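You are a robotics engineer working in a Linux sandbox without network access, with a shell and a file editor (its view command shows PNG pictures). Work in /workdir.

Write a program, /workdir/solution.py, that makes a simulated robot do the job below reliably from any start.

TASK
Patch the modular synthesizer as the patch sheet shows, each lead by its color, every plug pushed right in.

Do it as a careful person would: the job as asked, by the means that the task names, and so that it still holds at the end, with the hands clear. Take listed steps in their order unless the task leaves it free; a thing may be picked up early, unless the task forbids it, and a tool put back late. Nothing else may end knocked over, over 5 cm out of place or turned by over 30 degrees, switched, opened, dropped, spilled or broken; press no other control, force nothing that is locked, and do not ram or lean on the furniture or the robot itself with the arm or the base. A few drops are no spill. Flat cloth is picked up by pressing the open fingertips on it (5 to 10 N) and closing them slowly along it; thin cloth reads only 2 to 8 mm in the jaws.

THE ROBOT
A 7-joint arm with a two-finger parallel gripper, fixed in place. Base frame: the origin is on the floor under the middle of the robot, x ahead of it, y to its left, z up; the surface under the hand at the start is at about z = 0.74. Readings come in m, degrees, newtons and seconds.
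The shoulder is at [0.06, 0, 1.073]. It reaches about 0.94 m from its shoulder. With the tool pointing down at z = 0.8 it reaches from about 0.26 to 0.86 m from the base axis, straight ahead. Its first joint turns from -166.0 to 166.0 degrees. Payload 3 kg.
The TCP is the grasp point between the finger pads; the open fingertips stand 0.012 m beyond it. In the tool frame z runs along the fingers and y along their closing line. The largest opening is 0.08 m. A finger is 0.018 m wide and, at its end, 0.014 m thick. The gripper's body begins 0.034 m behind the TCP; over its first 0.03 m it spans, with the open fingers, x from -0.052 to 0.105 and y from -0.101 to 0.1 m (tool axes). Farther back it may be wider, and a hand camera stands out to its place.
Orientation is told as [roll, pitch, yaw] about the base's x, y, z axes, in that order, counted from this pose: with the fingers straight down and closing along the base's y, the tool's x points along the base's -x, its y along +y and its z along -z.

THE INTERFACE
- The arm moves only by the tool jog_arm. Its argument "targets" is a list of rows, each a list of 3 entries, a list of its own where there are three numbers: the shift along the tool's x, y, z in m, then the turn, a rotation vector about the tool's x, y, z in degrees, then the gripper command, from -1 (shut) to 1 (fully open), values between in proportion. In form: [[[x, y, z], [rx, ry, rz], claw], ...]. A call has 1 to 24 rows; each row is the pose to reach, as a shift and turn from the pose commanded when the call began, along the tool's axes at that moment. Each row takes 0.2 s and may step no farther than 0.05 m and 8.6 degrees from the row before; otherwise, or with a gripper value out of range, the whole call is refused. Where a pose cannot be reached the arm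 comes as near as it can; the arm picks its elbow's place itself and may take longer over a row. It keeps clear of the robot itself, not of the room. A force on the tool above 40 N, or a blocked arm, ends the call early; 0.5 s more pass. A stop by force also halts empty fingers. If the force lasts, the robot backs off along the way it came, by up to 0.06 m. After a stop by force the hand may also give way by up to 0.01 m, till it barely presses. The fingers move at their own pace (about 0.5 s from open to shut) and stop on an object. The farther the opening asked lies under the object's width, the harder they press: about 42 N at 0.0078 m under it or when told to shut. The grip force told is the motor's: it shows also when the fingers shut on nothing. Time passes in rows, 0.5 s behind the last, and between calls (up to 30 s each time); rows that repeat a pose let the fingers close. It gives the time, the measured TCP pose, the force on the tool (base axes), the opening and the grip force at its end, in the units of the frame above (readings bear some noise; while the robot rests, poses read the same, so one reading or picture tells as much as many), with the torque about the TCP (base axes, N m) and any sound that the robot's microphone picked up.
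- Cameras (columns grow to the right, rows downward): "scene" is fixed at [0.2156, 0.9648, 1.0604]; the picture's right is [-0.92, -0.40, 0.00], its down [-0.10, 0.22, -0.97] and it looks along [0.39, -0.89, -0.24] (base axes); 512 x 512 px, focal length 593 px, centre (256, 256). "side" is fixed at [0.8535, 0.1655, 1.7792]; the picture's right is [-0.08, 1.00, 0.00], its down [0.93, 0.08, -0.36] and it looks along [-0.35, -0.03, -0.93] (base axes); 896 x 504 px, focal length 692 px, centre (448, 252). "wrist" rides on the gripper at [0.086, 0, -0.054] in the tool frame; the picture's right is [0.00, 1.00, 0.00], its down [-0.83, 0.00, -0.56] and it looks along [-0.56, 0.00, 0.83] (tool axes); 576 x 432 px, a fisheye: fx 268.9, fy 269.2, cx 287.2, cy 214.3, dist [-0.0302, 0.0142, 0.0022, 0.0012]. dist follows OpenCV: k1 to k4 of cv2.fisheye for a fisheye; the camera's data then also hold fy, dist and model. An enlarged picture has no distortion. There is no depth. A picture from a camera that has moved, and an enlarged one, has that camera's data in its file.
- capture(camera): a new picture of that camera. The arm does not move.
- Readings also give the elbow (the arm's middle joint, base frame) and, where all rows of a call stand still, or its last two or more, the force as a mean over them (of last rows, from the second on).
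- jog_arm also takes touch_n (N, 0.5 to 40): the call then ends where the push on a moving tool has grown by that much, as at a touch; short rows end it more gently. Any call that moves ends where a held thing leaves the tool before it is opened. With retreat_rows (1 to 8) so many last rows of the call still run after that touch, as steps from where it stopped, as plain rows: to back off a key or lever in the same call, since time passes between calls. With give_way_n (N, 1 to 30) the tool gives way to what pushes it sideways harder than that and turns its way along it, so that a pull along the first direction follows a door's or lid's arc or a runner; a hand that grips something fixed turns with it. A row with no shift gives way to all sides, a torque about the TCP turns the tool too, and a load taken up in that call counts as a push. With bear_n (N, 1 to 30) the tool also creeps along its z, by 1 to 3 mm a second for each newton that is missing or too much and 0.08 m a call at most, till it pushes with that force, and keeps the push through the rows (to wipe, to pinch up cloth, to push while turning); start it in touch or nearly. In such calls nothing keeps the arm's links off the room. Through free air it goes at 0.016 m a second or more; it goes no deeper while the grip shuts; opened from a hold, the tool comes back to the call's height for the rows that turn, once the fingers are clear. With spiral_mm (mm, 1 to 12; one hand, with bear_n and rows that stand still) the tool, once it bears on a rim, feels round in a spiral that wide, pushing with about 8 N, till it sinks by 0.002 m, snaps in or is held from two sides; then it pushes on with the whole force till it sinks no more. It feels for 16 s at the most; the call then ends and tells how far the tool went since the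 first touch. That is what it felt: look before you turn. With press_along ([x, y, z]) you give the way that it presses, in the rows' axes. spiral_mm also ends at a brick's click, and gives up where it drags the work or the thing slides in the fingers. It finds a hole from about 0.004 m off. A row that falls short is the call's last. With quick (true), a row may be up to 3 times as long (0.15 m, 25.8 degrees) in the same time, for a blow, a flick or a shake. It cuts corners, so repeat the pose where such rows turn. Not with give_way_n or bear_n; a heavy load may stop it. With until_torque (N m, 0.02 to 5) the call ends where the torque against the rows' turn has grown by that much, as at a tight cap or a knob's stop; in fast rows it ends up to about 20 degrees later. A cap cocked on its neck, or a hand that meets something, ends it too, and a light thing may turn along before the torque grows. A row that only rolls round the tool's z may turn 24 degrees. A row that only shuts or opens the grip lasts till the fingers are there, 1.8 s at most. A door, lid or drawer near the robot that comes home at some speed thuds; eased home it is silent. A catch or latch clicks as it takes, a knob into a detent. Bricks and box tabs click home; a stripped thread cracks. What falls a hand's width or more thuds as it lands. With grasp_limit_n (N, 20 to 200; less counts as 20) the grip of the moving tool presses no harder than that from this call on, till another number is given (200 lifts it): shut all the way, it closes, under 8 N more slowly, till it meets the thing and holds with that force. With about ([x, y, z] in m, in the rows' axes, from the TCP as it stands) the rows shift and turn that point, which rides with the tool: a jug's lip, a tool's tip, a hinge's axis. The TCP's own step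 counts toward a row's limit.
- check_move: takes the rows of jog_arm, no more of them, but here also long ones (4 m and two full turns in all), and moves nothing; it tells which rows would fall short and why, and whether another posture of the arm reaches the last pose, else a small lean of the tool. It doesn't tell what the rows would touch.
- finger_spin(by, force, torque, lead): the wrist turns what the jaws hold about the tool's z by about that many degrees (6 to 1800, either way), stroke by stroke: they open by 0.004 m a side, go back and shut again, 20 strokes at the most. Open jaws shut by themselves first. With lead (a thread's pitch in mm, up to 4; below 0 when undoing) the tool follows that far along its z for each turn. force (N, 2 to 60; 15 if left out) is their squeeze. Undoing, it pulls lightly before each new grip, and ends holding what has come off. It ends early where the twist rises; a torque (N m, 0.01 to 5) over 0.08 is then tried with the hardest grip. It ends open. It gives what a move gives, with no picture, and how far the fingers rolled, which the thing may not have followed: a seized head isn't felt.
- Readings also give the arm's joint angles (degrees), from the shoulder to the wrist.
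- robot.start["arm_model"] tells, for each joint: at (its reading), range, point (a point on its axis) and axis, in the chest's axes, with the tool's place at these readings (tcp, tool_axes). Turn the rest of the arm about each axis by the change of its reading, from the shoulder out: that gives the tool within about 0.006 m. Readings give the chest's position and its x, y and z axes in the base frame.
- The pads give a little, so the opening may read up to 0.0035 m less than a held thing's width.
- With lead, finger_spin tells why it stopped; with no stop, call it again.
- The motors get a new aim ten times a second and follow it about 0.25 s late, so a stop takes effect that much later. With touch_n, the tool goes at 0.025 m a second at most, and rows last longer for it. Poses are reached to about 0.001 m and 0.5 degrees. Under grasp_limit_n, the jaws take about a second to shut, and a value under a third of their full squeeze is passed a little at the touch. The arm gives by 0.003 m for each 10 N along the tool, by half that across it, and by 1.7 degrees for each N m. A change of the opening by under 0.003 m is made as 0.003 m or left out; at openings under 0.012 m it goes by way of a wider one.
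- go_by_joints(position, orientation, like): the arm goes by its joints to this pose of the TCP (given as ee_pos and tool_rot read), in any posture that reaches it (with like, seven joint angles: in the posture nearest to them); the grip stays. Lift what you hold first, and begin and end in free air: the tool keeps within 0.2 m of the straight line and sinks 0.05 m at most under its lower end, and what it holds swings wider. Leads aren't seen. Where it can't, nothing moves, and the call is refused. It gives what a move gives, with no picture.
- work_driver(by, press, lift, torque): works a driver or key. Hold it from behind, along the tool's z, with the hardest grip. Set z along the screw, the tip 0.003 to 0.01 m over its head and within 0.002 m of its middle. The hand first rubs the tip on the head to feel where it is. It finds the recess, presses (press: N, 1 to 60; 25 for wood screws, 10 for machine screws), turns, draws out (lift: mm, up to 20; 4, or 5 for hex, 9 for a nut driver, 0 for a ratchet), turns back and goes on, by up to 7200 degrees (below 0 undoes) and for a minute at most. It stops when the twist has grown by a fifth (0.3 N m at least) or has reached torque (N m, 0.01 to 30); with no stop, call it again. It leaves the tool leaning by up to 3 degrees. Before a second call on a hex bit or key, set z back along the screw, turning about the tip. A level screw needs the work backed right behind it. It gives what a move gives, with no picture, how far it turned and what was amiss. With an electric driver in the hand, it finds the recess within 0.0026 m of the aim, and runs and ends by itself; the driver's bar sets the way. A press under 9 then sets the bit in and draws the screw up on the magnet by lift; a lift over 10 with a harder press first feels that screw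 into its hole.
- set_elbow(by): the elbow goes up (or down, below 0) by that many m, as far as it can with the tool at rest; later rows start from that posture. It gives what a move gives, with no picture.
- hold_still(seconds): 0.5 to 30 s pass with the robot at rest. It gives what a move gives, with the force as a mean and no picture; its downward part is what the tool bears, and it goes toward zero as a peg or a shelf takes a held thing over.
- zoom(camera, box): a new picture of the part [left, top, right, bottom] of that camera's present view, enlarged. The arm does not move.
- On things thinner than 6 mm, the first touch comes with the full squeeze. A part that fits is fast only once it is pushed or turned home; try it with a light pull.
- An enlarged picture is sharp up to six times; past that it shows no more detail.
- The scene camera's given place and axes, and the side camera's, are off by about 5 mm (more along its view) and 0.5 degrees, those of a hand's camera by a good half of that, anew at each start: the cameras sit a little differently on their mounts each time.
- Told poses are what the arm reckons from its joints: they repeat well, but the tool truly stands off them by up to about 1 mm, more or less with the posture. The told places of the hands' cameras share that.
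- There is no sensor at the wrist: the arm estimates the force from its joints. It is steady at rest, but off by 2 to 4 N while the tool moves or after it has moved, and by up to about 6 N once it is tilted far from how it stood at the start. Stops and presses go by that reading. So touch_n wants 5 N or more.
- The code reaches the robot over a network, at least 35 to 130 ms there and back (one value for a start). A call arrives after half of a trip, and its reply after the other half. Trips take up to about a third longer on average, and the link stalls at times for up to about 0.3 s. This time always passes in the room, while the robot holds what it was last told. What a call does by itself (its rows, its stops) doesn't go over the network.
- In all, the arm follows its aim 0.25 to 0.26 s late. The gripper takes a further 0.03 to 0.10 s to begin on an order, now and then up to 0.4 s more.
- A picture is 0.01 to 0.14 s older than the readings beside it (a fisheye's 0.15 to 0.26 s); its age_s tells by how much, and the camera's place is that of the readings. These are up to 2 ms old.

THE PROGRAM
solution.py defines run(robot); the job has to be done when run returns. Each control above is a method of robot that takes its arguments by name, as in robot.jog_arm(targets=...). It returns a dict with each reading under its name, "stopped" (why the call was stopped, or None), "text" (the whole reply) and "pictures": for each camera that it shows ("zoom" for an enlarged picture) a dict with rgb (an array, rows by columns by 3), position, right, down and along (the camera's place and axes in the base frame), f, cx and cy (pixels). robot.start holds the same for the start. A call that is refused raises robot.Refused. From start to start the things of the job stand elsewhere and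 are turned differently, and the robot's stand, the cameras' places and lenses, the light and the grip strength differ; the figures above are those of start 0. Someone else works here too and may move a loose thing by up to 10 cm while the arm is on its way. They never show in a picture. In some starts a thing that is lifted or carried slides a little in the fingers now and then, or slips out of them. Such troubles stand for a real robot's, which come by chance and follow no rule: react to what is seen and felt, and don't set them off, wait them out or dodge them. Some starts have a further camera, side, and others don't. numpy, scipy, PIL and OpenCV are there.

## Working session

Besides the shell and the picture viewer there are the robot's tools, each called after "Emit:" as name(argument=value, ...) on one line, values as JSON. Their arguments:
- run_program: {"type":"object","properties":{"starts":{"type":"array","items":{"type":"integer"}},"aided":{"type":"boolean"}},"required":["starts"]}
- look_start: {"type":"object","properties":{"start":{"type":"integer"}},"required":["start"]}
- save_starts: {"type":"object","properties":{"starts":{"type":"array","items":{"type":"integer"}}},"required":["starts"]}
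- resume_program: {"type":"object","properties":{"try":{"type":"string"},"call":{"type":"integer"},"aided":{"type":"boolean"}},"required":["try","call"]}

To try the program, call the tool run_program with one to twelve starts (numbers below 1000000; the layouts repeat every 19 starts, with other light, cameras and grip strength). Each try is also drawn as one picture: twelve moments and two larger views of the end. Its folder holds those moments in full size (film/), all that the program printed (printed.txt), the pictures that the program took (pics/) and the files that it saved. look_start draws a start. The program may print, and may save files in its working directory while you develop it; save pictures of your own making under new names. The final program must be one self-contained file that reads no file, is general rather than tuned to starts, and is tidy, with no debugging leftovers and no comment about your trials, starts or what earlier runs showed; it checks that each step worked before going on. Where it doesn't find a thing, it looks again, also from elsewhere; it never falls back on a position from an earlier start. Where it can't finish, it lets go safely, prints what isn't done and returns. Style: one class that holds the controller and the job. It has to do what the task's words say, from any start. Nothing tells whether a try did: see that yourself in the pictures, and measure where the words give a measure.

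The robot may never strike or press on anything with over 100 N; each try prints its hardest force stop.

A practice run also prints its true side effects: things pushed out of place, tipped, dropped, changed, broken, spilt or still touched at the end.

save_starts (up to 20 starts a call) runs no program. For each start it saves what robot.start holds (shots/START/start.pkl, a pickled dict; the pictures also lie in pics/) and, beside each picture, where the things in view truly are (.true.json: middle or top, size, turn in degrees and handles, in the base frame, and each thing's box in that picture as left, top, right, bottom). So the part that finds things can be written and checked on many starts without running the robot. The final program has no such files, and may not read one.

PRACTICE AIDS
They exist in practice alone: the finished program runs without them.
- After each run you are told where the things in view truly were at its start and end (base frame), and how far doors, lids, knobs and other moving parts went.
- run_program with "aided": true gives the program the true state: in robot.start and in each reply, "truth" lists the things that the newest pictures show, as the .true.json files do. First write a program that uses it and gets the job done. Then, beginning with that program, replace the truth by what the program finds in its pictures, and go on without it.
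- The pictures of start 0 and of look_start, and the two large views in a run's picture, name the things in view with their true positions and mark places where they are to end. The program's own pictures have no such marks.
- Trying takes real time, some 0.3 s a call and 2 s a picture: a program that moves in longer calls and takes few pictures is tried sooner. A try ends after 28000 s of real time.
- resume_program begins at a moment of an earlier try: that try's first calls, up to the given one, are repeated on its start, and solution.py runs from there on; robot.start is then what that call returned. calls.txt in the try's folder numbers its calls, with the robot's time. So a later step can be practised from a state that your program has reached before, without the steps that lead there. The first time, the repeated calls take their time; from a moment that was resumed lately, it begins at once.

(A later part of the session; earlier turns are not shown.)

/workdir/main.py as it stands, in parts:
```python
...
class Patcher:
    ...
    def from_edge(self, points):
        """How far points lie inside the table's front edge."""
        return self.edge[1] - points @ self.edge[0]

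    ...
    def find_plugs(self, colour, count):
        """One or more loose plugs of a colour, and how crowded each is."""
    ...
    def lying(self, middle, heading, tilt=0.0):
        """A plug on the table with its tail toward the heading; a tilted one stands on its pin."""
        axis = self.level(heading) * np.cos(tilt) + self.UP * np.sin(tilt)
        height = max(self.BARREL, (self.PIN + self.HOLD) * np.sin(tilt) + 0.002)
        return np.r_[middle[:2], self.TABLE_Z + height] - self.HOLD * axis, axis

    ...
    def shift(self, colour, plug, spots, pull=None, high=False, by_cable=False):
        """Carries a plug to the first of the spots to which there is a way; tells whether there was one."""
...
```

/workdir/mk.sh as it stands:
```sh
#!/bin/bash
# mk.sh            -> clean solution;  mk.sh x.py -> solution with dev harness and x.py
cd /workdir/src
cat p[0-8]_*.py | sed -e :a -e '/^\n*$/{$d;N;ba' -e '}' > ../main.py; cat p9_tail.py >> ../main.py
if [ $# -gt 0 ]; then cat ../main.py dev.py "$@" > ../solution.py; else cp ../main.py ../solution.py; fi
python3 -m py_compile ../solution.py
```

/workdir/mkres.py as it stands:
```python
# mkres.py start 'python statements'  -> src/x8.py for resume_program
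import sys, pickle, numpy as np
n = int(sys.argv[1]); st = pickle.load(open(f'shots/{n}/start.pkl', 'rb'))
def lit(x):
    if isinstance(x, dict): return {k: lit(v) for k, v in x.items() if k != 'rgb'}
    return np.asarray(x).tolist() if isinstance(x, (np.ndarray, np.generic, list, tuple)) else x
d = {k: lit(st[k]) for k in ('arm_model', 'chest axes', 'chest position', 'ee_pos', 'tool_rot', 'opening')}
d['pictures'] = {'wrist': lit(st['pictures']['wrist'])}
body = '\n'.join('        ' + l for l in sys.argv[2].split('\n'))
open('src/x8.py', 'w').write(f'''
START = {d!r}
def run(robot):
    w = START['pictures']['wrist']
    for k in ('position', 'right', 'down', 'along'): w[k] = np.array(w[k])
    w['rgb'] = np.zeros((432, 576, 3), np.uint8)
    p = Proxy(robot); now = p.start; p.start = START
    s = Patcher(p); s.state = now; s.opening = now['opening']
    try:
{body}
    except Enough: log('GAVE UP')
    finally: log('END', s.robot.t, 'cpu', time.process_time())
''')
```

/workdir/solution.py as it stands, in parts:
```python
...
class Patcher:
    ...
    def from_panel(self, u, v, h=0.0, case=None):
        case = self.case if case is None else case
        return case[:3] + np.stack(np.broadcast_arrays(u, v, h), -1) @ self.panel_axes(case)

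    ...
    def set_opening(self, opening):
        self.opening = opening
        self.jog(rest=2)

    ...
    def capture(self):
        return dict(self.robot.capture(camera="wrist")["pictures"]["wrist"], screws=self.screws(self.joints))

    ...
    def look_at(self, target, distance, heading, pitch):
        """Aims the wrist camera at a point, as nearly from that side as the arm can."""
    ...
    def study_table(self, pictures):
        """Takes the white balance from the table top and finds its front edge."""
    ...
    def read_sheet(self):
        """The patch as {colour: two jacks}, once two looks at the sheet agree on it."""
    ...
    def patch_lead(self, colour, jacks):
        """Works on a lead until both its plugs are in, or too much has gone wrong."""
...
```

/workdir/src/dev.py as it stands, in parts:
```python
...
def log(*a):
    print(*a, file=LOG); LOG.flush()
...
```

```bash
cd /workdir; for s in 100 109; do echo == $s; grep -n '^fit_panel' runs/044_start$s/log.txt | awk -F: -v l=$([ $s = 100 ] && echo 643 || echo 1348) '$1<l' | tail -1 | cut -c1-260; done; sed -n 1342,1353p runs/044_start109/log.txt | cut -c1-160; grep -n -E '^ *(59[5-9]|600)\b' runs/044_start100/calls.txt | cut -c1-120;  grep -n -E '^ *(120[2-7])\b' runs/044_start109/calls.txt | cut -c1-120; grep -n "^sight_hole" runs/044_start100/log.txt | head -8;  grep -n "^sight_hole" runs/044_start109/log.txt
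```

```text
== 100
26:fit_panel (54, [7, 7, 7, 6, 6, 7, 7, 7], [0.2786, 0.4206, 0.787, 0.9979], [3.5, 0.2, 3.8, -3.5, -7.9, 2.6, 0.0, -0.5, 3.1, -0.1, -0.5, 2.1, 0.1]) 
== 109
617:fit_panel (8, [8], [0.2715, 0.4203, 0.787, 0.794], [0.7, -1.7, 4.2, 0.4, 1.0, -1.3, 0.0, -0.8, 0.1, 0.1, -0.6, 0.4, -0.0]) 
   [1201] jog t1769.8 p[0.2491, 0.371, 0.8041] r[0.2, -45.7, 45.4] F[-2.5, -1.0, 13.4] op0.0105 q[-29, 65, 68, 160, -153, 64, 109] 
push True 
plug_in (np.True_, True) 
   [1202] jog t1771.6 p[0.249, 0.3709, 0.8044] r[0.1, -45.6, 45.5] F[-2.4, 0.8, 0.6] op0.0222 q[-29, 65, 69, 160, -153, 64, 109] 
   [1203] jog t1773.0 p[0.2301, 0.3499, 0.8284] r[0.4, -45.2, 45.3] F[-1.8, 0.6, -3.1] op0.0226 q[-35, 63, 74, 166, -150, 65, 109] 
   [1204] jog t1775.0 p[0.2272, 0.3486, 0.9067] r[0.4, -45.1, 45.4] F[-2.3, 0.0, -3.2] op0.0226 q[-50, 92, 81, 174, -144, 82, 81] 
begin_lead ========== cpu4
   [1205] jog t1776.6 p[0.2273, 0.3487, 0.9066] r[0.4, -45.2, 45.4] F[-2.3, -0.1, -3.2] op0.08 q[-50, 92, 81, 174, -144, 82, 81] 
   [1206] go_by_joints REFUSED it found no way there; nothing moved [[0.23, 0.35, 1.08], [0.4, -45.05, 45.38], [-40.18, 97.59, 122.83, 167.65, -104.14, 95.27, 7
   [1206] jog t1778.3 p[0.2598, 0.3995, 0.9672] r[0.4, -45.0, 45.4] F[-3.6, -1.3, -4.3] op0.08 q[-40, 92, 96, 163, -129, 84, 79] 
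unfold True 
   [1207] go_ t1779.8 p[0.2592, 0.3994, 1.0799] r[0.2, -44.9, 45.8] F[-3.1, 0.5, -3.7] op0.08 q[-36, 90, 117, 158, -108, 89, 75] 
595:595 859.7 s jog_arm
596:596 861.2 s jog_arm
597:597 862.4 s jog_arm
598:598 864.0 s jog_arm
599:599 866.5 s go_by_joints
600:600 868.9 s go_by_joints
1202:1202 1771.6 s jog_arm
1203:1203 1773.0 s jog_arm
1204:1204 1775.0 s jog_arm
1205:1205 1776.6 s jog_arm
1206:1206 1778.3 s jog_arm
1207:1207 1779.8 s go_by_joints
89:sight_hole ('SEQUENCER PITCH', [0.2, -0.4, 0.1]) 
149:sight_hole ('OSCILLATOR PITCH', [-0.2, -0.5, -0.1]) 
264:sight_hole ('FILTER OUT', [0.2, 0.1, 0.1]) 
329:sight_hole ('AMPLIFIER IN', [-0.2, -1.0, -0.1]) 
397:sight_hole ('OSCILLATOR RAMP', [-0.0, -0.5, -0.0]) 
449:sight_hole ('FILTER IN', [-0.2, -0.9, -0.1]) 
621:sight_hole ('SEQUENCER GATE', [-0.0, -0.2, -0.0]) 
1188:sight_hole ('ENVELOPE OUT', [-0.4, -1.2, -0.3]) 
124:sight_hole ('FILTER OUT', [-0.5, 0.2, -0.2]) 
332:sight_hole ('AMPLIFIER IN', [-0.1, -0.1, -0.1]) 
408:sight_hole ('FILTER IN', [-0.7, 0.3, -0.3]) 
466:sight_hole ('OSCILLATOR RAMP', [-0.4, -0.3, -0.3]) 
539:sight_hole ('OSCILLATOR PITCH', [-0.4, 0.1, -0.2]) 
592:sight_hole ('SEQUENCER PITCH', [-0.1, 0.1, -0.1]) 
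687:sight_hole ('ENVELOPE GATE', [-0.3, 0.1, -0.1]) 
748:sight_hole ('SEQUENCER GATE', [-0.1, 0.2, -0.1]) 
814:sight_hole ('ENVELOPE OUT', [-0.2, 0.7, -0.1]) 
1332:sight_hole ('ENVELOPE OUT', [-0.4, 0.7, -0.2]) 
```

```bash
cd /workdir; cat > res.sh <<'EOF'
#!/bin/bash
# res.sh start case errors seated colour jackA jackB
python3 mkres.py $1 "s.case = np.array($2); s.errors[:] = np.array($3) / 1000; s.calibrated = True
s.seated = $4; s.firm = set(s.seated)
s.set_opening(0.08); s.look_at(s.from_panel(-0.03, 0), 0.3, s.case[3], 0.3); a = s.capture(); s.look_at(s.from_panel(-0.03, 0), 0.3, s.case[3], -0.25); s.study_table([a, s.capture()]); s.read_sheet()
s.last_seen['$5'] = s.from_panel(-0.15, s.JACKS['$6'][1], -0.047)
s.patch_lead('$5', ('$6', '$7'))
print(s.seated.keys(), s.firm)"
./mk.sh x8.py
EOF
chmod +x res.sh
./res.sh 100 "[0.2786, 0.4206, 0.787, 0.9979]" "[3.5, 0.2, 3.8, -3.5, -7.9, 2.6, 0.0, -0.5, 3.1, -0.1, -0.5, 2.1, 0.1]" '{"SEQUENCER PITCH": "yellow", "OSCILLATOR PITCH": "yellow", "FILTER OUT": "blue", "AMPLIFIER IN": "blue", "OSCILLATOR RAMP": "red", "FILTER IN": "red", "SEQUENCER GATE": "green"}' green "SEQUENCER GATE" "ENVELOPE GATE"; tail -12 solution.py | cut -c1-150
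```

```text
    w['rgb'] = np.zeros((432, 576, 3), np.uint8)
    p = Proxy(robot); now = p.start; p.start = START
    s = Patcher(p); s.state = now; s.opening = now['opening']
    try:
        s.case = np.array([0.2786, 0.4206, 0.787, 0.9979]); s.errors[:] = np.array([3.5, 0.2, 3.8, -3.5, -7.9, 2.6, 0.0, -0.5, 3.1, -0.1, -0.5, 2.1, 0
        s.seated = {"SEQUENCER PITCH": "yellow", "OSCILLATOR PITCH": "yellow", "FILTER OUT": "blue", "AMPLIFIER IN": "blue", "OSCILLATOR RAMP": "red",
        s.set_opening(0.08); s.look_at(s.from_panel(-0.03, 0), 0.3, s.case[3], 0.3); a = s.capture(); s.look_at(s.from_panel(-0.03, 0), 0.3, s.case[3]
        s.last_seen['green'] = s.from_panel(-0.15, s.JACKS['SEQUENCER GATE'][1], -0.047)
        s.patch_lead('green', ('SEQUENCER GATE', 'ENVELOPE GATE'))
        print(s.seated.keys(), s.firm)
    except Enough: log('GAVE UP')
    finally: log('END', s.robot.t, 'cpu', time.process_time())
```

Emit:
resume_program(try="044_start100", call=597)

```text
start 100: the program ran to its end; ended at 953 s after 65 calls; force stops 0; side effects: none; picture: runs/047_start100/film.png
truly, at the start (base frame, m): yellow patch lead middle [0.466, 0.159, 0.743]; yellow patch plug middle [0.371, 0.107, 0.746], turned -51.0 degrees; yellow patch plug middle [0.395, 0.077, 0.746], turned -51.0 degrees; green patch lead middle [0.107, 0.693, 0.744]; green patch plug middle [0.009, 0.646, 0.746], turned -54.0 degrees; green patch plug middle [0.035, 0.614, 0.746], turned -56.0 degrees; red patch lead middle [0.616, 0.215, 0.743]; red patch plug middle [0.53, 0.15, 0.746], turned -43.0 degrees; red patch plug middle [0.558, 0.124, 0.746], turned -43.0 degrees; blue patch lead middle [0.064, 0.6, 0.743]; blue patch plug middle [-0.016, 0.527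, 0.746], turned -37.0 degrees; blue patch plug middle [0.013, 0.503, 0.746], turned -37.0 degrees; purple patch lead middle [0.662, 0.156, 0.743]; purple patch plug middle [0.585, 0.081, 0.746], turned -36.0 degrees; purple patch plug middle [0.615, 0.059, 0.746], turned -36.0 degrees; modular synthesizer middle [0.279, 0.42, 0.77], turned -33.0 degrees
truly, at the end (base frame, m): yellow patch lead middle [0.195, 0.547, 0.843]; yellow patch plug middle [0.135, 0.512, 0.798], turned -30.0 degrees; yellow patch plug middle [0.199, 0.471, 0.798], turned 51.0 degrees; green patch lead middle [0.217, 0.48, 0.857]; green patch plug middle [0.145, 0.458, 0.798], turned -32.0 degrees; green patch plug middle [0.241, 0.396, 0.798], turned 47.0 degrees; red patch lead middle [0.309, 0.47, 0.858]; red patch plug middle [0.231, 0.45, 0.798], turned -32.0 degrees; red patch plug middle [0.326, 0.389, 0.798], turned 10.0 degrees; blue patch lead middle [0.4, 0.403, 0.819]; blue patch plug middle [0.358, 0.368, 0.798], turned -21.0 degrees; blue patch plug middle [0.39, 0.347, 0.798], turned 127.0 degrees; purple patch lead middle [0.662, 0.156, 0.743]; purple patch plug middle [0.585, 0.081, 0.746], turned -36.0 degrees; purple patch plug middle [0.615, 0.059, 0.746], turned -36.0 degrees; modular synthesizer middle [0.279, 0.42, 0.77], turned -33.0 degrees
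dict_keys(['SEQUENCER PITCH', 'OSCILLATOR PITCH', 'FILTER OUT', 'AMPLIFIER IN', 'OSCILLATOR RAMP', 'FILTER IN', 'SEQUENCER GATE', 'ENVELOPE GATE']) {'SEQUENCER GATE', 'SEQUENCER PITCH', 'OSCILLATOR RAMP', 'ENVELOPE GATE', 'FILTER IN', 'FILTER OUT', 'AMPLIFIER IN', 'OSCILLATOR PITCH'}
```

```bash
cd /workdir; ls runs | tail -4; grep -n -v '^   \[' runs/047_start100/log.txt | cut -c1-200; cat runs/046*/printed.txt 2>/dev/null; sed -n 1,30p runs/047_start100/log.txt | cut -c1-150
```

```text
045_start147
045_start157
045_start166
047_start100
3:unfold True 
13:unfold True 
19:read_sheet 5 
31:fit_either_way (3, '[-157, 125, -34] hd-10 tl22', 1.0, '') 
32:find_plugs ('green', ['[-157, 125, -34] hd-10 tl22 cr0.00 ']) 
33:plan_insertion ('[-157, 125, -34] hd-10 tl22', 'ENVELOPE GATE', True) 
41:reach_down (True, 0.023) 
44:take ('green', [0, 23, -10], '[-156, 124, -34] hd-10 tl22', '') 
53:sight_hole ('ENVELOPE GATE', [-0.1, -0.8, -0.0]) 
55:sight_tip True 
59:feel_for (True, [0, -45, 0]) 
64:push True 
65:plug_in (np.True_, True) 
69:finish_lead ========== 
70:END 953.0 cpu 3.685967677
   [1] jog t862.5 p[0.1225, 0.4233, 0.9158] r[0.6, -44.7, 56.4] F[-1.3, -0.6, 1.6] op0.0799 q[-20, 66, 94, 163, -127, 71, 103] 
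   [2] jog t863.8 p[0.1396, 0.4813, 0.9751] r[0.5, -44.6, 56.5] F[-3.3, 0.1, 0.3] op0.0799 q[-16, 67, 100, 153, -118, 71, 95] 
unfold True 
   [3] go_ t864.8 p[0.1395, 0.4813, 0.9988] r[0.3, -44.3, 56.7] F[-3.0, 0.3, 0.1] op0.0799 q[-17, 66, 104, 153, -113, 71, 93] 
   [4] go_ t866.9 p[0.1941, 0.377, 0.9995] r[-25.2, 1.0, 69.2] F[-1.7, 0.2, -0.6] op0.0799 q[-31, 39, 116, 144, -57, 81, 49] 
   [5] go_ t870.0 p[0.2383, 0.3235, 1.0007] r[-22.8, 25.7, 58.0] F[-0.5, 0.3, 0.0] op0.0799 q[-1, -23, 69, 138, 0, 78, -3] 
   [6] go_ t871.2 p[0.2521, 0.3779, 0.9976] r[0.2, 17.1, 56.9] F[0.9, -0.8, 0.0] op0.0799 q[6, -11, 55, 134, 10, 69, -3] 
   [8] capture
   [9] go_ t875.2 p[0.1998, 0.4573, 1.0011] r[26.4, -31.2, 61.6] F[-0.7, -0.6, 1.1] op0.0799 q[34, -16, 38, 150, 82, 30, -65] 
   [10] go_ t877.6 p[0.1733, 0.2554, 0.9189] r[-0.1, -28.6, 56.9] F[-0.5, 0.6, 0.2] op0.0799 q[64, -22, 24, 168, 144, -10, -115] 
   [12] capture
   [13] jog t880.4 p[0.2076, 0.305, 0.9789] r[-0.2, -28.3, 57.0] F[-1.9, -0.1, 0.3] op0.0799 q[82, -19, -5, 153, 148, -22, -132] 
unfold True 
   [14] go_ t882.6 p[0.2438, 0.4154, 1.1519] r[25.1, -55.1, 50.2] F[-1.7, -0.4, 1.4] op0.0799 q[57, -36, 15, 155, 90, 14, -71] 
   [15] go_ t884.9 p[0.2063, 0.3615, 1.1282] r[0.2, -25.7, 56.8] F[-0.6, 0.5, 1.3] op0.0799 q[35, -52, 32, 156, 32, 47, -12] 
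   [17] zoom
   [18] go_ t888.3 p[0.2703, 0.4435, 1.0919] r[-0.1, -23.0, 56.9] F[-1.5, -0.9, 0.4] op0.0799 q[23, -27, 42, 144, 26, 36, -10] 
   [20] zoom
read_sheet 5 
   [21] jog t891.4 p[0.2699, 0.4433, 1.092] r[0.0, -23.1, 56.9] F[-1.5, -0.8, 0.3] op0.0799 q[23, -27, 42, 144, 26, 36, -10] 
   [22] go_ t892.8 p[0.2519, 0.3766, 0.9925] r[-0.2, 8.4, 56.9] F[0.0, 0.4, 0.0] op0.0799 q[17, -15, 45, 141, 13, 59, -4] 
   [24] capture
   [25] go_ t896.1 p[0.0764, 0.3512, 0.9684] r[0.1, 14.2, 57.1] F[1.0, -0.1, -0.4] op0.0799 q[52, -22, 33, 152, 20, 61, 13] 
   [27] capture
   [28] zoom
   [29] go_ t899.9 p[0.0919, 0.3113, 0.9127] r[0.1, 2.7, 97.0] F[-1.2, 0.8, -0.4] op0.0799 q[37, -36, 57, 166, 42, 47, -42] 
   [31] zoom
   [32] go_ t903.2 p[0.0704, 0.3272, 0.9132] r[0.1, 1.9, 56.8] F[-0.6, -0.7, -0.3] op0.0799 q[39, -33, 58, 165, 43, 45, 1] 
   [33] go_ t905.1 p[0.047, 0.3406, 0.9132] r[0.1, 2.9, 16.8] F[-0.2, -0.1, -0.1] op0.0799 q[44, -28, 55, 163, 40, 42, 46] 
   [35] zoom
```

Emit:
resume_program(try="044_start100", call=604)

```text
start 100: the program ran to its end; ended at 954 s after 59 calls; force stops 0; side effects: none; picture: runs/048_start100/film.png
truly, at the start (base frame, m): yellow patch lead middle [0.466, 0.159, 0.743]; yellow patch plug middle [0.371, 0.107, 0.746], turned -51.0 degrees; yellow patch plug middle [0.395, 0.077, 0.746], turned -51.0 degrees; green patch lead middle [0.107, 0.693, 0.744]; green patch plug middle [0.009, 0.646, 0.746], turned -54.0 degrees; green patch plug middle [0.035, 0.614, 0.746], turned -56.0 degrees; red patch lead middle [0.616, 0.215, 0.743]; red patch plug middle [0.53, 0.15, 0.746], turned -43.0 degrees; red patch plug middle [0.558, 0.124, 0.746], turned -43.0 degrees; blue patch lead middle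 [0.064, 0.6, 0.743]; blue patch plug middle [-0.016, 0.527, 0.746], turned -37.0 degrees; blue patch plug middle [0.013, 0.503, 0.746], turned -37.0 degrees; purple patch lead middle [0.662, 0.156, 0.743]; purple patch plug middle [0.585, 0.081, 0.746], turned -36.0 degrees; purple patch plug middle [0.615, 0.059, 0.746], turned -36.0 degrees; modular synthesizer middle [0.279, 0.42, 0.77], turned -33.0 degrees
truly, at the end (base frame, m): yellow patch lead middle [0.195, 0.547, 0.843]; yellow patch plug middle [0.135, 0.512, 0.798], turned -30.0 degrees; yellow patch plug middle [0.199, 0.471, 0.798], turned 51.0 degrees; green patch lead middle [0.216, 0.481, 0.857]; green patch plug middle [0.145, 0.458, 0.798], turned -32.0 degrees; green patch plug middle [0.241, 0.396, 0.798], turned 47.0 degrees; red patch lead middle [0.309, 0.47, 0.859]; red patch plug middle [0.231, 0.45, 0.798], turned -32.0 degrees; red patch plug middle [0.326, 0.389, 0.798], turned 10.0 degrees; blue patch lead middle [0.4, 0.403, 0.819]; blue patch plug middle [0.358, 0.368, 0.798], turned -21.0 degrees; blue patch plug middle [0.39, 0.347, 0.798], turned 127.0 degrees; purple patch lead middle [0.662, 0.156, 0.743]; purple patch plug middle [0.585, 0.081, 0.746], turned -36.0 degrees; purple patch plug middle [0.615, 0.059, 0.746], turned -36.0 degrees; modular synthesizer middle [0.279, 0.42, 0.77], turned -33.0 degrees
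dict_keys(['SEQUENCER PITCH', 'OSCILLATOR PITCH', 'FILTER OUT', 'AMPLIFIER IN', 'OSCILLATOR RAMP', 'FILTER IN', 'SEQUENCER GATE', 'ENVELOPE GATE']) {'AMPLIFIER IN', 'OSCILLATOR RAMP', 'FILTER IN', 'FILTER OUT', 'ENVELOPE GATE', 'OSCILLATOR PITCH', 'SEQUENCER GATE', 'SEQUENCER PITCH'}
```

```bash
cd /workdir; grep -n -v '^   \[' runs/048_start100/log.txt | cut -c1-200; sed -n 1,30p runs/048_start100/log.txt | cut -c1-150; ls runs/048_start100/pics | head -20
```

```text
8:unfold True 
14:read_sheet 5 
26:fit_either_way (3, '[-157, 125, -34] hd-10 tl22', 1.0, '') 
27:find_plugs ('green', ['[-157, 125, -34] hd-10 tl22 cr0.00 ']) 
28:plan_insertion ('[-157, 125, -34] hd-10 tl22', 'ENVELOPE GATE', True) 
36:reach_down (True, 0.023) 
39:take ('green', [0, 23, -10], '[-156, 124, -34] hd-10 tl22', '') 
47:sight_hole ('ENVELOPE GATE', [0.1, -0.5, 0.0]) 
49:sight_tip True 
53:feel_for (True, [0, -46, 0]) 
57:push True 
58:plug_in (np.True_, True) 
62:finish_lead ========== 
63:END 954.0 cpu 3.208282927
   [1] jog t873.2 p[0.077, 0.3521, 0.9682] r[-0.1, 14.3, 56.8] F[-0.2, 0.3, 0.1] op0.0799 q[52, -21, 33, 152, 20, 61, 13] 
   [2] go_ t874.7 p[0.2532, 0.3776, 0.9974] r[0.0, 17.1, 57.0] F[0.4, 0.0, 0.3] op0.0799 q[39, -7, 23, 135, 4, 69, 2] 
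   [4] capture
   [5] go_ t878.8 p[0.188, 0.4607, 1.0034] r[30.5, -29.4, 60.7] F[-0.9, 0.4, 2.1] op0.0799 q[50, -14, 23, 150, 78, 30, -62] 
   [6] go_ t881.2 p[0.1733, 0.2549, 0.9188] r[0.0, -28.8, 57.1] F[-1.9, 0.0, 0.0] op0.0799 q[62, -22, 24, 167, 148, -9, -120] 
   [8] capture
   [9] jog t884.0 p[0.2073, 0.3058, 0.9783] r[0.0, -28.7, 57.2] F[-1.6, -0.5, 0.6] op0.0799 q[83, -19, -5, 153, 147, -21, -131] 
unfold True 
   [10] go_ t886.3 p[0.2425, 0.4152, 1.1516] r[25.2, -55.3, 50.2] F[-0.3, 0.0, -0.4] op0.0799 q[57, -36, 15, 155, 90, 13, -72] 
   [11] go_ t888.5 p[0.2064, 0.3621, 1.1286] r[0.2, -26.1, 56.7] F[-1.2, -0.7, 0.7] op0.0799 q[35, -52, 32, 157, 32, 47, -12] 
   [13] zoom
   [14] go_ t891.9 p[0.2699, 0.4435, 1.0918] r[-0.2, -23.1, 56.9] F[-1.5, -0.3, 1.4] op0.0799 q[23, -27, 42, 144, 25, 36, -10] 
   [16] zoom
read_sheet 5 
   [17] jog t894.9 p[0.2698, 0.4436, 1.0917] r[-0.2, -23.1, 56.9] F[-1.7, -0.3, 1.4] op0.0799 q[23, -27, 42, 144, 25, 36, -10] 
   [18] go_ t896.4 p[0.2517, 0.3769, 0.9925] r[0.1, 8.4, 57.0] F[0.0, -0.4, 0.1] op0.0799 q[17, -15, 45, 141, 13, 59, -5] 
   [20] capture
   [21] go_ t899.6 p[0.0765, 0.3514, 0.968] r[-0.1, 14.1, 56.7] F[-0.4, 0.7, 0.0] op0.0799 q[52, -22, 33, 152, 20, 61, 13] 
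   [23] capture
   [24] zoom
   [25] go_ t903.4 p[0.0919, 0.311, 0.9134] r[0.2, 2.6, 96.9] F[-0.9, -0.4, -0.6] op0.0799 q[37, -36, 57, 167, 43, 47, -43] 
   [27] zoom
   [28] go_ t906.8 p[0.07, 0.3265, 0.9135] r[0.4, 2.0, 56.8] F[1.6, 0.0, -0.8] op0.0799 q[42, -31, 54, 165, 40, 44, 2] 
   [29] go_ t908.6 p[0.0477, 0.3397, 0.9131] r[0.1, 2.6, 16.8] F[1.0, -1.5, -0.2] op0.0799 q[45, -28, 54, 164, 39, 41, 46] 
   [31] zoom
fit_either_way (3, '[-157, 125, -34] hd-10 tl22', 1.0, '') 
find_plugs ('green', ['[-157, 125, -34] hd-10 tl22 cr0.00 ']) 
plan_insertion ('[-157, 125, -34] hd-10 tl22', 'ENVELOPE GATE', True) 
   [32] jog t912.0 p[0.0474, 0.3398, 0.913] r[0.1, 2.6, 16.9] F[0.7, -1.4, -0.4] op0.05 q[45, -28, 54, 164, 39, 41, 46] 
   [33] go_ t913.9 p[0.0251, 0.2752, 0.8398] r[-23.0, 27.9, 28.8] F[2.2, 0.8, -0.2] op0.05 q[14, 11, 74, 156, 1, 55, 55] 
667_wrist.json
667_wrist.png
671_wrist.json
671_wrist.png
676_zoom.json
676_zoom.png
679_zoom.json
679_zoom.png
683_wrist.json
683_wrist.png
686_wrist.json
686_wrist.png
687_zoom.json
687_zoom.png
690_zoom.json
690_zoom.png
695_zoom.json
695_zoom.png
701_zoom.json
701_zoom.png
```

```bash
cd /workdir; python3 - <<'EOF'
s = open('src/x8.py').read()
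s = s.replace("        s.patch_lead('green'", """        (plug,), _ = s.find_plugs('green', 1)
        log('edge', s.from_edge(s.from_panel(0, 0.125)))
        print('dropped', s.shift('green', plug, [s.lying(s.from_panel(u, v), s.case[3]) for u in (-0.27, -0.25, -0.235) for v in (0.15, 0.2, 0.1)]))
        s.last_seen['green'] = s.from_panel(-0.15, 0.133, -0.047)
        s.patch_lead('green'""")
open('src/x8.py', 'w').write(s)
EOF
./mk.sh x8.py
```

```text
(no output)
```

Emit:
resume_program(try="044_start100", call=604)

```text
start 100: the program ran to its end; ended at 1222 s after 250 calls; force stops 0; side effects: none; picture: runs/049_start100/film.png
truly, at the start (base frame, m): yellow patch lead middle [0.466, 0.159, 0.743]; yellow patch plug middle [0.371, 0.107, 0.746], turned -51.0 degrees; yellow patch plug middle [0.395, 0.077, 0.746], turned -51.0 degrees; green patch lead middle [0.107, 0.693, 0.744]; green patch plug middle [0.009, 0.646, 0.746], turned -54.0 degrees; green patch plug middle [0.035, 0.614, 0.746], turned -56.0 degrees; red patch lead middle [0.616, 0.215, 0.743]; red patch plug middle [0.53, 0.15, 0.746], turned -43.0 degrees; red patch plug middle [0.558, 0.124, 0.746], turned -43.0 degrees; blue patch lead middle [0.064, 0.6, 0.743]; blue patch plug middle [-0.016, 0.527, 0.746], turned -37.0 degrees; blue patch plug middle [0.013, 0.503, 0.746], turned -37.0 degrees; purple patch lead middle [0.662, 0.156, 0.743]; purple patch plug middle [0.585, 0.081, 0.746], turned -36.0 degrees; purple patch plug middle [0.615, 0.059, 0.746], turned -36.0 degrees; modular synthesizer middle [0.279, 0.42, 0.77], turned -33.0 degrees
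truly, at the end (base frame, m): yellow patch lead middle [0.195, 0.547, 0.843]; yellow patch plug middle [0.135, 0.512, 0.798], turned -29.0 degrees; yellow patch plug middle [0.199, 0.471, 0.798], turned 50.0 degrees; green patch lead middle [0.226, 0.476, 0.85]; green patch plug middle [0.145, 0.458, 0.798], turned -32.0 degrees; green patch plug middle [0.241, 0.396, 0.798], turned -28.0 degrees; red patch lead middle [0.311, 0.47, 0.853]; red patch plug middle [0.231, 0.45, 0.798], turned -32.0 degrees; red patch plug middle [0.326, 0.389, 0.798], turned 10.0 degrees; blue patch lead middle [0.4, 0.402, 0.819]; blue patch plug middle [0.358, 0.368, 0.798], turned -22.0 degrees; blue patch plug middle [0.39, 0.347, 0.798], turned 127.0 degrees; purple patch lead middle [0.662, 0.156, 0.743]; purple patch plug middle [0.585, 0.081, 0.746], turned -36.0 degrees; purple patch plug middle [0.615, 0.059, 0.746], turned -36.0 degrees; modular synthesizer middle [0.279, 0.42, 0.77], turned -33.0 degrees
dropped True
dict_keys(['SEQUENCER PITCH', 'OSCILLATOR PITCH', 'FILTER OUT', 'AMPLIFIER IN', 'OSCILLATOR RAMP', 'FILTER IN', 'SEQUENCER GATE', 'ENVELOPE GATE']) {'FILTER OUT', 'OSCILLATOR RAMP', 'OSCILLATOR PITCH', 'SEQUENCER GATE', 'ENVELOPE GATE', 'FILTER IN', 'SEQUENCER PITCH', 'AMPLIFIER IN'}
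```

```bash
cd /workdir; grep -n -v '^   \[' runs/049_start100/log.txt | cut -c1-260
```

```text
8:unfold True 
14:read_sheet 5 
23:fit_either_way (3, '[-157, 125, -34] hd-10 tl22', 1.0, '') 
24:find_plugs ('green', ['[-157, 125, -34] hd-10 tl22 cr0.00 ']) 
25:edge 0.18765680797342754
26:plan_shift ('[-157, 125, -34] hd-10 tl22', '->', '[-270, 150, -41] hd0 tl0', False, True) 
32:reach_down (True, 0.023) 
35:take ('green', [0, -2, -10], '[-156, 124, -34] hd-10 tl22', '') 
46:unfold True 
110:find_plugs TROUBLE no loose plug was found
121:cable_in_air (1845, 0.27, 105) 
122:cable_pieces ['[-182, 122, -39] hd-29 tl15 L0.25', '[-172, 117, -31] hd-31 tl19 L0.24', '[-162, 111, -33] hd-31 tl17 L0.23', '[-157, 108, -25] hd-32 tl12 L0.22', '[-149, 102, -31] hd-34 tl3 L0.21', '[-141, 96, -25] hd-43 tl-2 L0.20', '[-133, 89, -31] hd-40
123:plan_shift ('[-182, 122, -39] hd-29 tl15', '->', '[-85, 133, 52] hd-29 tl15', False, True) 
133:reach_down (True, 0.023) 
135:take (None, [0, 15, 151], '[-182, 122, -39] hd-29 tl15', '') 
145:stir  
146:finish_lead ========== cpu5
160:fit_either_way (3, '[-142, 163, -34] hd-51 tl20', 1.0, '') 
161:fit_either_way (3, '[-140, 159, -31] hd178 tl63', 0.4, '') 
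162:fit_either_way (3, '[-148, 171, -40] hd3 tl-67', 0.49, '') 
163:fit_either_way (3, '[-142, 163, -34] hd-51 tl20', 1.0, '') 
164:fit_either_way (3, '[-142, 163, -34] hd-51 tl20', 1.0, '') 
165:find_plugs ('green', ['[-142, 163, -34] hd-51 tl20 cr0.00 ']) 
166:plan_insertion ('[-142, 163, -34] hd-51 tl20', 'ENVELOPE GATE', False) 
167:plan_insertion ('[-135, 120, -31] hd0 tl27', 'ENVELOPE GATE', True) 
168:plan_insertion ('[-144, 79, -31] hd0 tl27', 'ENVELOPE GATE', True) 
169:plan_insertion ('[-134, 164, -31] hd0 tl27', 'ENVELOPE GATE', True) 
170:plan_insertion ('[-89, 314, -41] hd0 tl0', 'ENVELOPE GATE', True) 
171:plan_insertion ('[-68, 349, -41] hd0 tl0', 'ENVELOPE GATE', True) 
172:plan_insertion ('[-45, 314, -41] hd0 tl0', 'ENVELOPE GATE', True) 
173:plan_insertion ('[-172, -54, -41] hd0 tl0', 'ENVELOPE GATE', True) 
174:plan_insertion ('[-167, -7, -41] hd0 tl0', 'ENVELOPE GATE', True) 
175:plan_shift ('[-142, 163, -34] hd-51 tl20', '->', '[-135, 120, -31] hd0 tl27', 'high', True) 
182:reach_down (True, 0.023) 
185:take ('green', [8, 19, -46], '[-142, 164, -34] hd-51 tl20', '') 
196:finish_lead ========== cpu6
212:fit_either_way (3, '[-167, 130, -33] hd-30 tl23', 1.0, '') 
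213:fit_either_way (3, '[-160, 128, -37] hd-14 tl-62', 0.38, '') 
214:fit_either_way (3, '[-176, 136, -34] hd-176 tl83', 0.44, '') 
215:fit_either_way (3, '[-167, 130, -33] hd-30 tl23', 1.0, '') 
216:fit_either_way (3, '[-167, 130, -33] hd-30 tl23', 1.0, '') 
217:find_plugs ('green', ['[-167, 130, -33] hd-30 tl23 cr0.00 ']) 
218:plan_insertion ('[-167, 130, -33] hd-30 tl23', 'ENVELOPE GATE', True) 
228:reach_down (True, 0.023) 
231:take ('green', [0, 22, -30], '[-167, 130, -33] hd-30 tl23', '') 
240:sight_hole ('ENVELOPE GATE', [-0.1, -0.6, -0.0]) 
242:sight_tip True 
258:feel_for (True, [0, -45, 0]) 
263:push True 
264:plug_in (np.True_, True) 
268:finish_lead ========== 
269:END 1221.5 cpu 16.508635554
```

```bash
cd /workdir; sed -i 's/for u in (-0.27, -0.25, -0.235) for v in (0.15, 0.2, 0.1)/for u in (-0.3, -0.28, -0.26) for v in (0.27, 0.24)/' src/x8.py; ./mk.sh x8.py
```

```text
(no output)
```

Emit:
resume_program(try="044_start100", call=604)

```text
start 100: the program ran to its end; ended at 1464 s after 429 calls; force stops 0; side effects: none; picture: runs/050_start100/film.png
truly, at the start (base frame, m): yellow patch lead middle [0.466, 0.159, 0.743]; yellow patch plug middle [0.371, 0.107, 0.746], turned -51.0 degrees; yellow patch plug middle [0.395, 0.077, 0.746], turned -51.0 degrees; green patch lead middle [0.107, 0.693, 0.744]; green patch plug middle [0.009, 0.646, 0.746], turned -54.0 degrees; green patch plug middle [0.035, 0.614, 0.746], turned -56.0 degrees; red patch lead middle [0.616, 0.215, 0.743]; red patch plug middle [0.53, 0.15, 0.746], turned -43.0 degrees; red patch plug middle [0.558, 0.124, 0.746], turned -43.0 degrees; blue patch lead middle [0.064, 0.6, 0.743]; blue patch plug middle [-0.016, 0.527, 0.746], turned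 -37.0 degrees; blue patch plug middle [0.013, 0.503, 0.746], turned -37.0 degrees; purple patch lead middle [0.662, 0.156, 0.743]; purple patch plug middle [0.585, 0.081, 0.746], turned -36.0 degrees; purple patch plug middle [0.615, 0.059, 0.746], turned -36.0 degrees; modular synthesizer middle [0.279, 0.42, 0.77], turned -33.0 degrees
truly, at the end (base frame, m): yellow patch lead middle [0.195, 0.547, 0.843]; yellow patch plug middle [0.135, 0.512, 0.798], turned -29.0 degrees; yellow patch plug middle [0.199, 0.471, 0.798], turned 50.0 degrees; green patch lead middle [0.224, 0.402, 0.814]; green patch plug middle [0.145, 0.458, 0.798], turned -32.0 degrees; green patch plug middle [0.24, 0.396, 0.8], turned -38.0 degrees; red patch lead middle [0.307, 0.469, 0.863]; red patch plug middle [0.231, 0.45, 0.798], turned -32.0 degrees; red patch plug middle [0.326, 0.389, 0.798], turned 9.0 degrees; blue patch lead middle [0.4, 0.402, 0.819]; blue patch plug middle [0.358, 0.368, 0.798], turned -22.0 degrees; blue patch plug middle [0.39, 0.347, 0.798], turned 127.0 degrees; purple patch lead middle [0.662, 0.156, 0.743]; purple patch plug middle [0.585, 0.081, 0.746], turned -36.0 degrees; purple patch plug middle [0.615, 0.059, 0.746], turned -36.0 degrees; modular synthesizer middle [0.279, 0.42, 0.77], turned -33.0 degrees
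dropped True
dict_keys(['SEQUENCER PITCH', 'OSCILLATOR PITCH', 'FILTER OUT', 'AMPLIFIER IN', 'OSCILLATOR RAMP', 'FILTER IN', 'SEQUENCER GATE', 'ENVELOPE GATE']) {'OSCILLATOR RAMP', 'OSCILLATOR PITCH', 'AMPLIFIER IN', 'FILTER IN', 'SEQUENCER PITCH', 'FILTER OUT', 'ENVELOPE GATE', 'SEQUENCER GATE'}
```

```bash
cd /workdir; grep -n -v '^   \[' runs/050_start100/log.txt | grep -v -e fit_either -e plan_ins | cut -c1-260
```

```text
8:unfold True 
14:read_sheet 5 
24:find_plugs ('green', ['[-157, 125, -34] hd-10 tl22 cr0.00 ']) 
25:edge 0.18800405984072943
26:plan_shift ('[-157, 125, -34] hd-10 tl22', '->', '[-300, 270, -41] hd0 tl0', False, True) 
36:reach_down (True, 0.023) 
39:take ('green', [0, 22, 170], '[-155, 125, -33] hd-10 tl20', '') 
89:unfold True 
101:unfold False 
105:unfold False 
108:unfold False 
134:find_plugs TROUBLE no loose plug was found
143:cable_in_air (1561, 0.22, 121) 
144:cable_pieces ['[-176, 162, -34] hd-68 tl28 L0.20', '[-171, 151, -26] hd-56 tl23 L0.19', '[-161, 142, -23] hd-34 tl16 L0.18', '[-152, 136, -14] hd-30 tl24 L0.16', '[-140, 130, -14] hd-22 tl20 L0.15', '[-133, 128, -5] hd-18 tl16 L0.14', '[-120, 125, -4] hd-8
145:plan_shift ('[-176, 162, -34] hd-68 tl28', '->', '[-85, 133, 100] hd-68 tl28', False, True) 
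150:unfold False 
156:reach_down (True, 0.023) 
158:take (None, [0, 28, 112], '[-176, 162, -34] hd-68 tl28', '') 
166:stir  
167:finish_lead ========== cpu5
185:find_plugs ('green', ['[-103, 260, -41] hd-104 tl-3 cr0.00 ']) 
195:plan_shift ('[-103, 260, -41] hd-104 tl-3', '->', '[-135, 120, -31] hd0 tl27', 'high', False) 
196:plan_shift ('[-103, 260, -41] hd-104 tl-3', '->', '[-144, 79, -31] hd0 tl27', 'high', False) 
197:plan_shift ('[-103, 260, -41] hd-104 tl-3', '->', '[-134, 164, -31] hd0 tl27', 'high', True) 
206:reach_down (True, 0.029) 
209:take ('green', [0, -17, 90], '[-102, 260, -41] hd-105 tl0', '') 
223:finish_lead ========== cpu9
270:unfold True 
304:find_plugs TROUBLE no loose plug was found
314:cable_in_air (1765, 0.23, 143) 
315:cable_pieces ['[-179, 146, -33] hd-59 tl28 L0.20', '[-171, 135, -27] hd-48 tl15 L0.19', '[-163, 128, -18] hd-34 tl24 L0.17', '[-155, 123, -23] hd-28 tl14 L0.17', '[-151, 122, -12] hd-24 tl21 L0.16', '[-142, 117, -19] hd-22 tl21 L0.15', '[-139, 117, -7] hd-
316:plan_shift ('[-179, 146, -33] hd-59 tl28', '->', '[-85, 133, 102] hd-59 tl28', False, True) 
323:reach_down (True, 0.023) 
325:take (None, [0, 28, 121], '[-179, 146, -33] hd-59 tl28', '') 
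334:stir  
335:finish_lead ========== cpu5
352:find_plugs ('green', ['[-118, 291, -34] hd-77 tl20 cr0.00 ']) 
362:plan_shift ('[-118, 291, -34] hd-77 tl20', '->', '[-135, 120, -31] hd0 tl27', 'high', True) 
368:reach_down (True, 0.023) 
371:take ('green', [0, 20, -77], '[-118, 291, -35] hd-76 tl20', '') 
383:finish_lead ========== cpu6
398:find_plugs ('green', ['[-167, 164, -40] hd-2 tl1 cr0.00 ']) 
405:reach_down (True, 0.023) 
408:take ('green', [0, 32, -2], '[-166, 164, -41] hd-2 tl0', '') 
417:sight_hole ('ENVELOPE GATE', [-0.1, -0.2, -0.1]) 
419:sight_tip True 
423:feel_for (True, [0, -58, 26]) 
441:rock True 
444:push True 
445:plug_in (np.True_, True) 
449:finish_lead ========== 
450:END 1463.4 cpu 32.104268886
```

```bash
cd /workdir; ./mk.sh; python3 - <<'EOF'
import ast, re
src = open('solution.py').read(); tree = ast.parse(src)
cls = [n for n in tree.body if isinstance(n, ast.ClassDef)][0]
for n in cls.body:
    names = [n.name] if isinstance(n, (ast.FunctionDef, ast.ClassDef)) else [t.id for t in getattr(n, 'targets', [])]
    for name in names:
        if not re.search(r'\.' + name + r'\b', src) and name != '__init__': print('unused', name)
for f in ast.walk(cls):
    if isinstance(f, ast.FunctionDef):
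        st = {x.id for x in ast.walk(f) if isinstance(x, ast.Name) and isinstance(x.ctx, ast.Store)} | {a.arg for a in f.args.args}
        ld = {x.id for x in ast.walk(f) if isinstance(x, ast.Name) and isinstance(x.ctx, ast.Load)}
        if st - ld - {'_', 'self', 'cls'}: print(f.name, st - ld - {'_', 'self', 'cls'})
print(len(src.split('\n')), max(map(len, src.split('\n'))))
EOF
grep -n -i -E 'open\(|debug|trial|earlier run|start [0-9]|truth' solution.py; ./mk.sh x0.py
```

```text
1733 120
```

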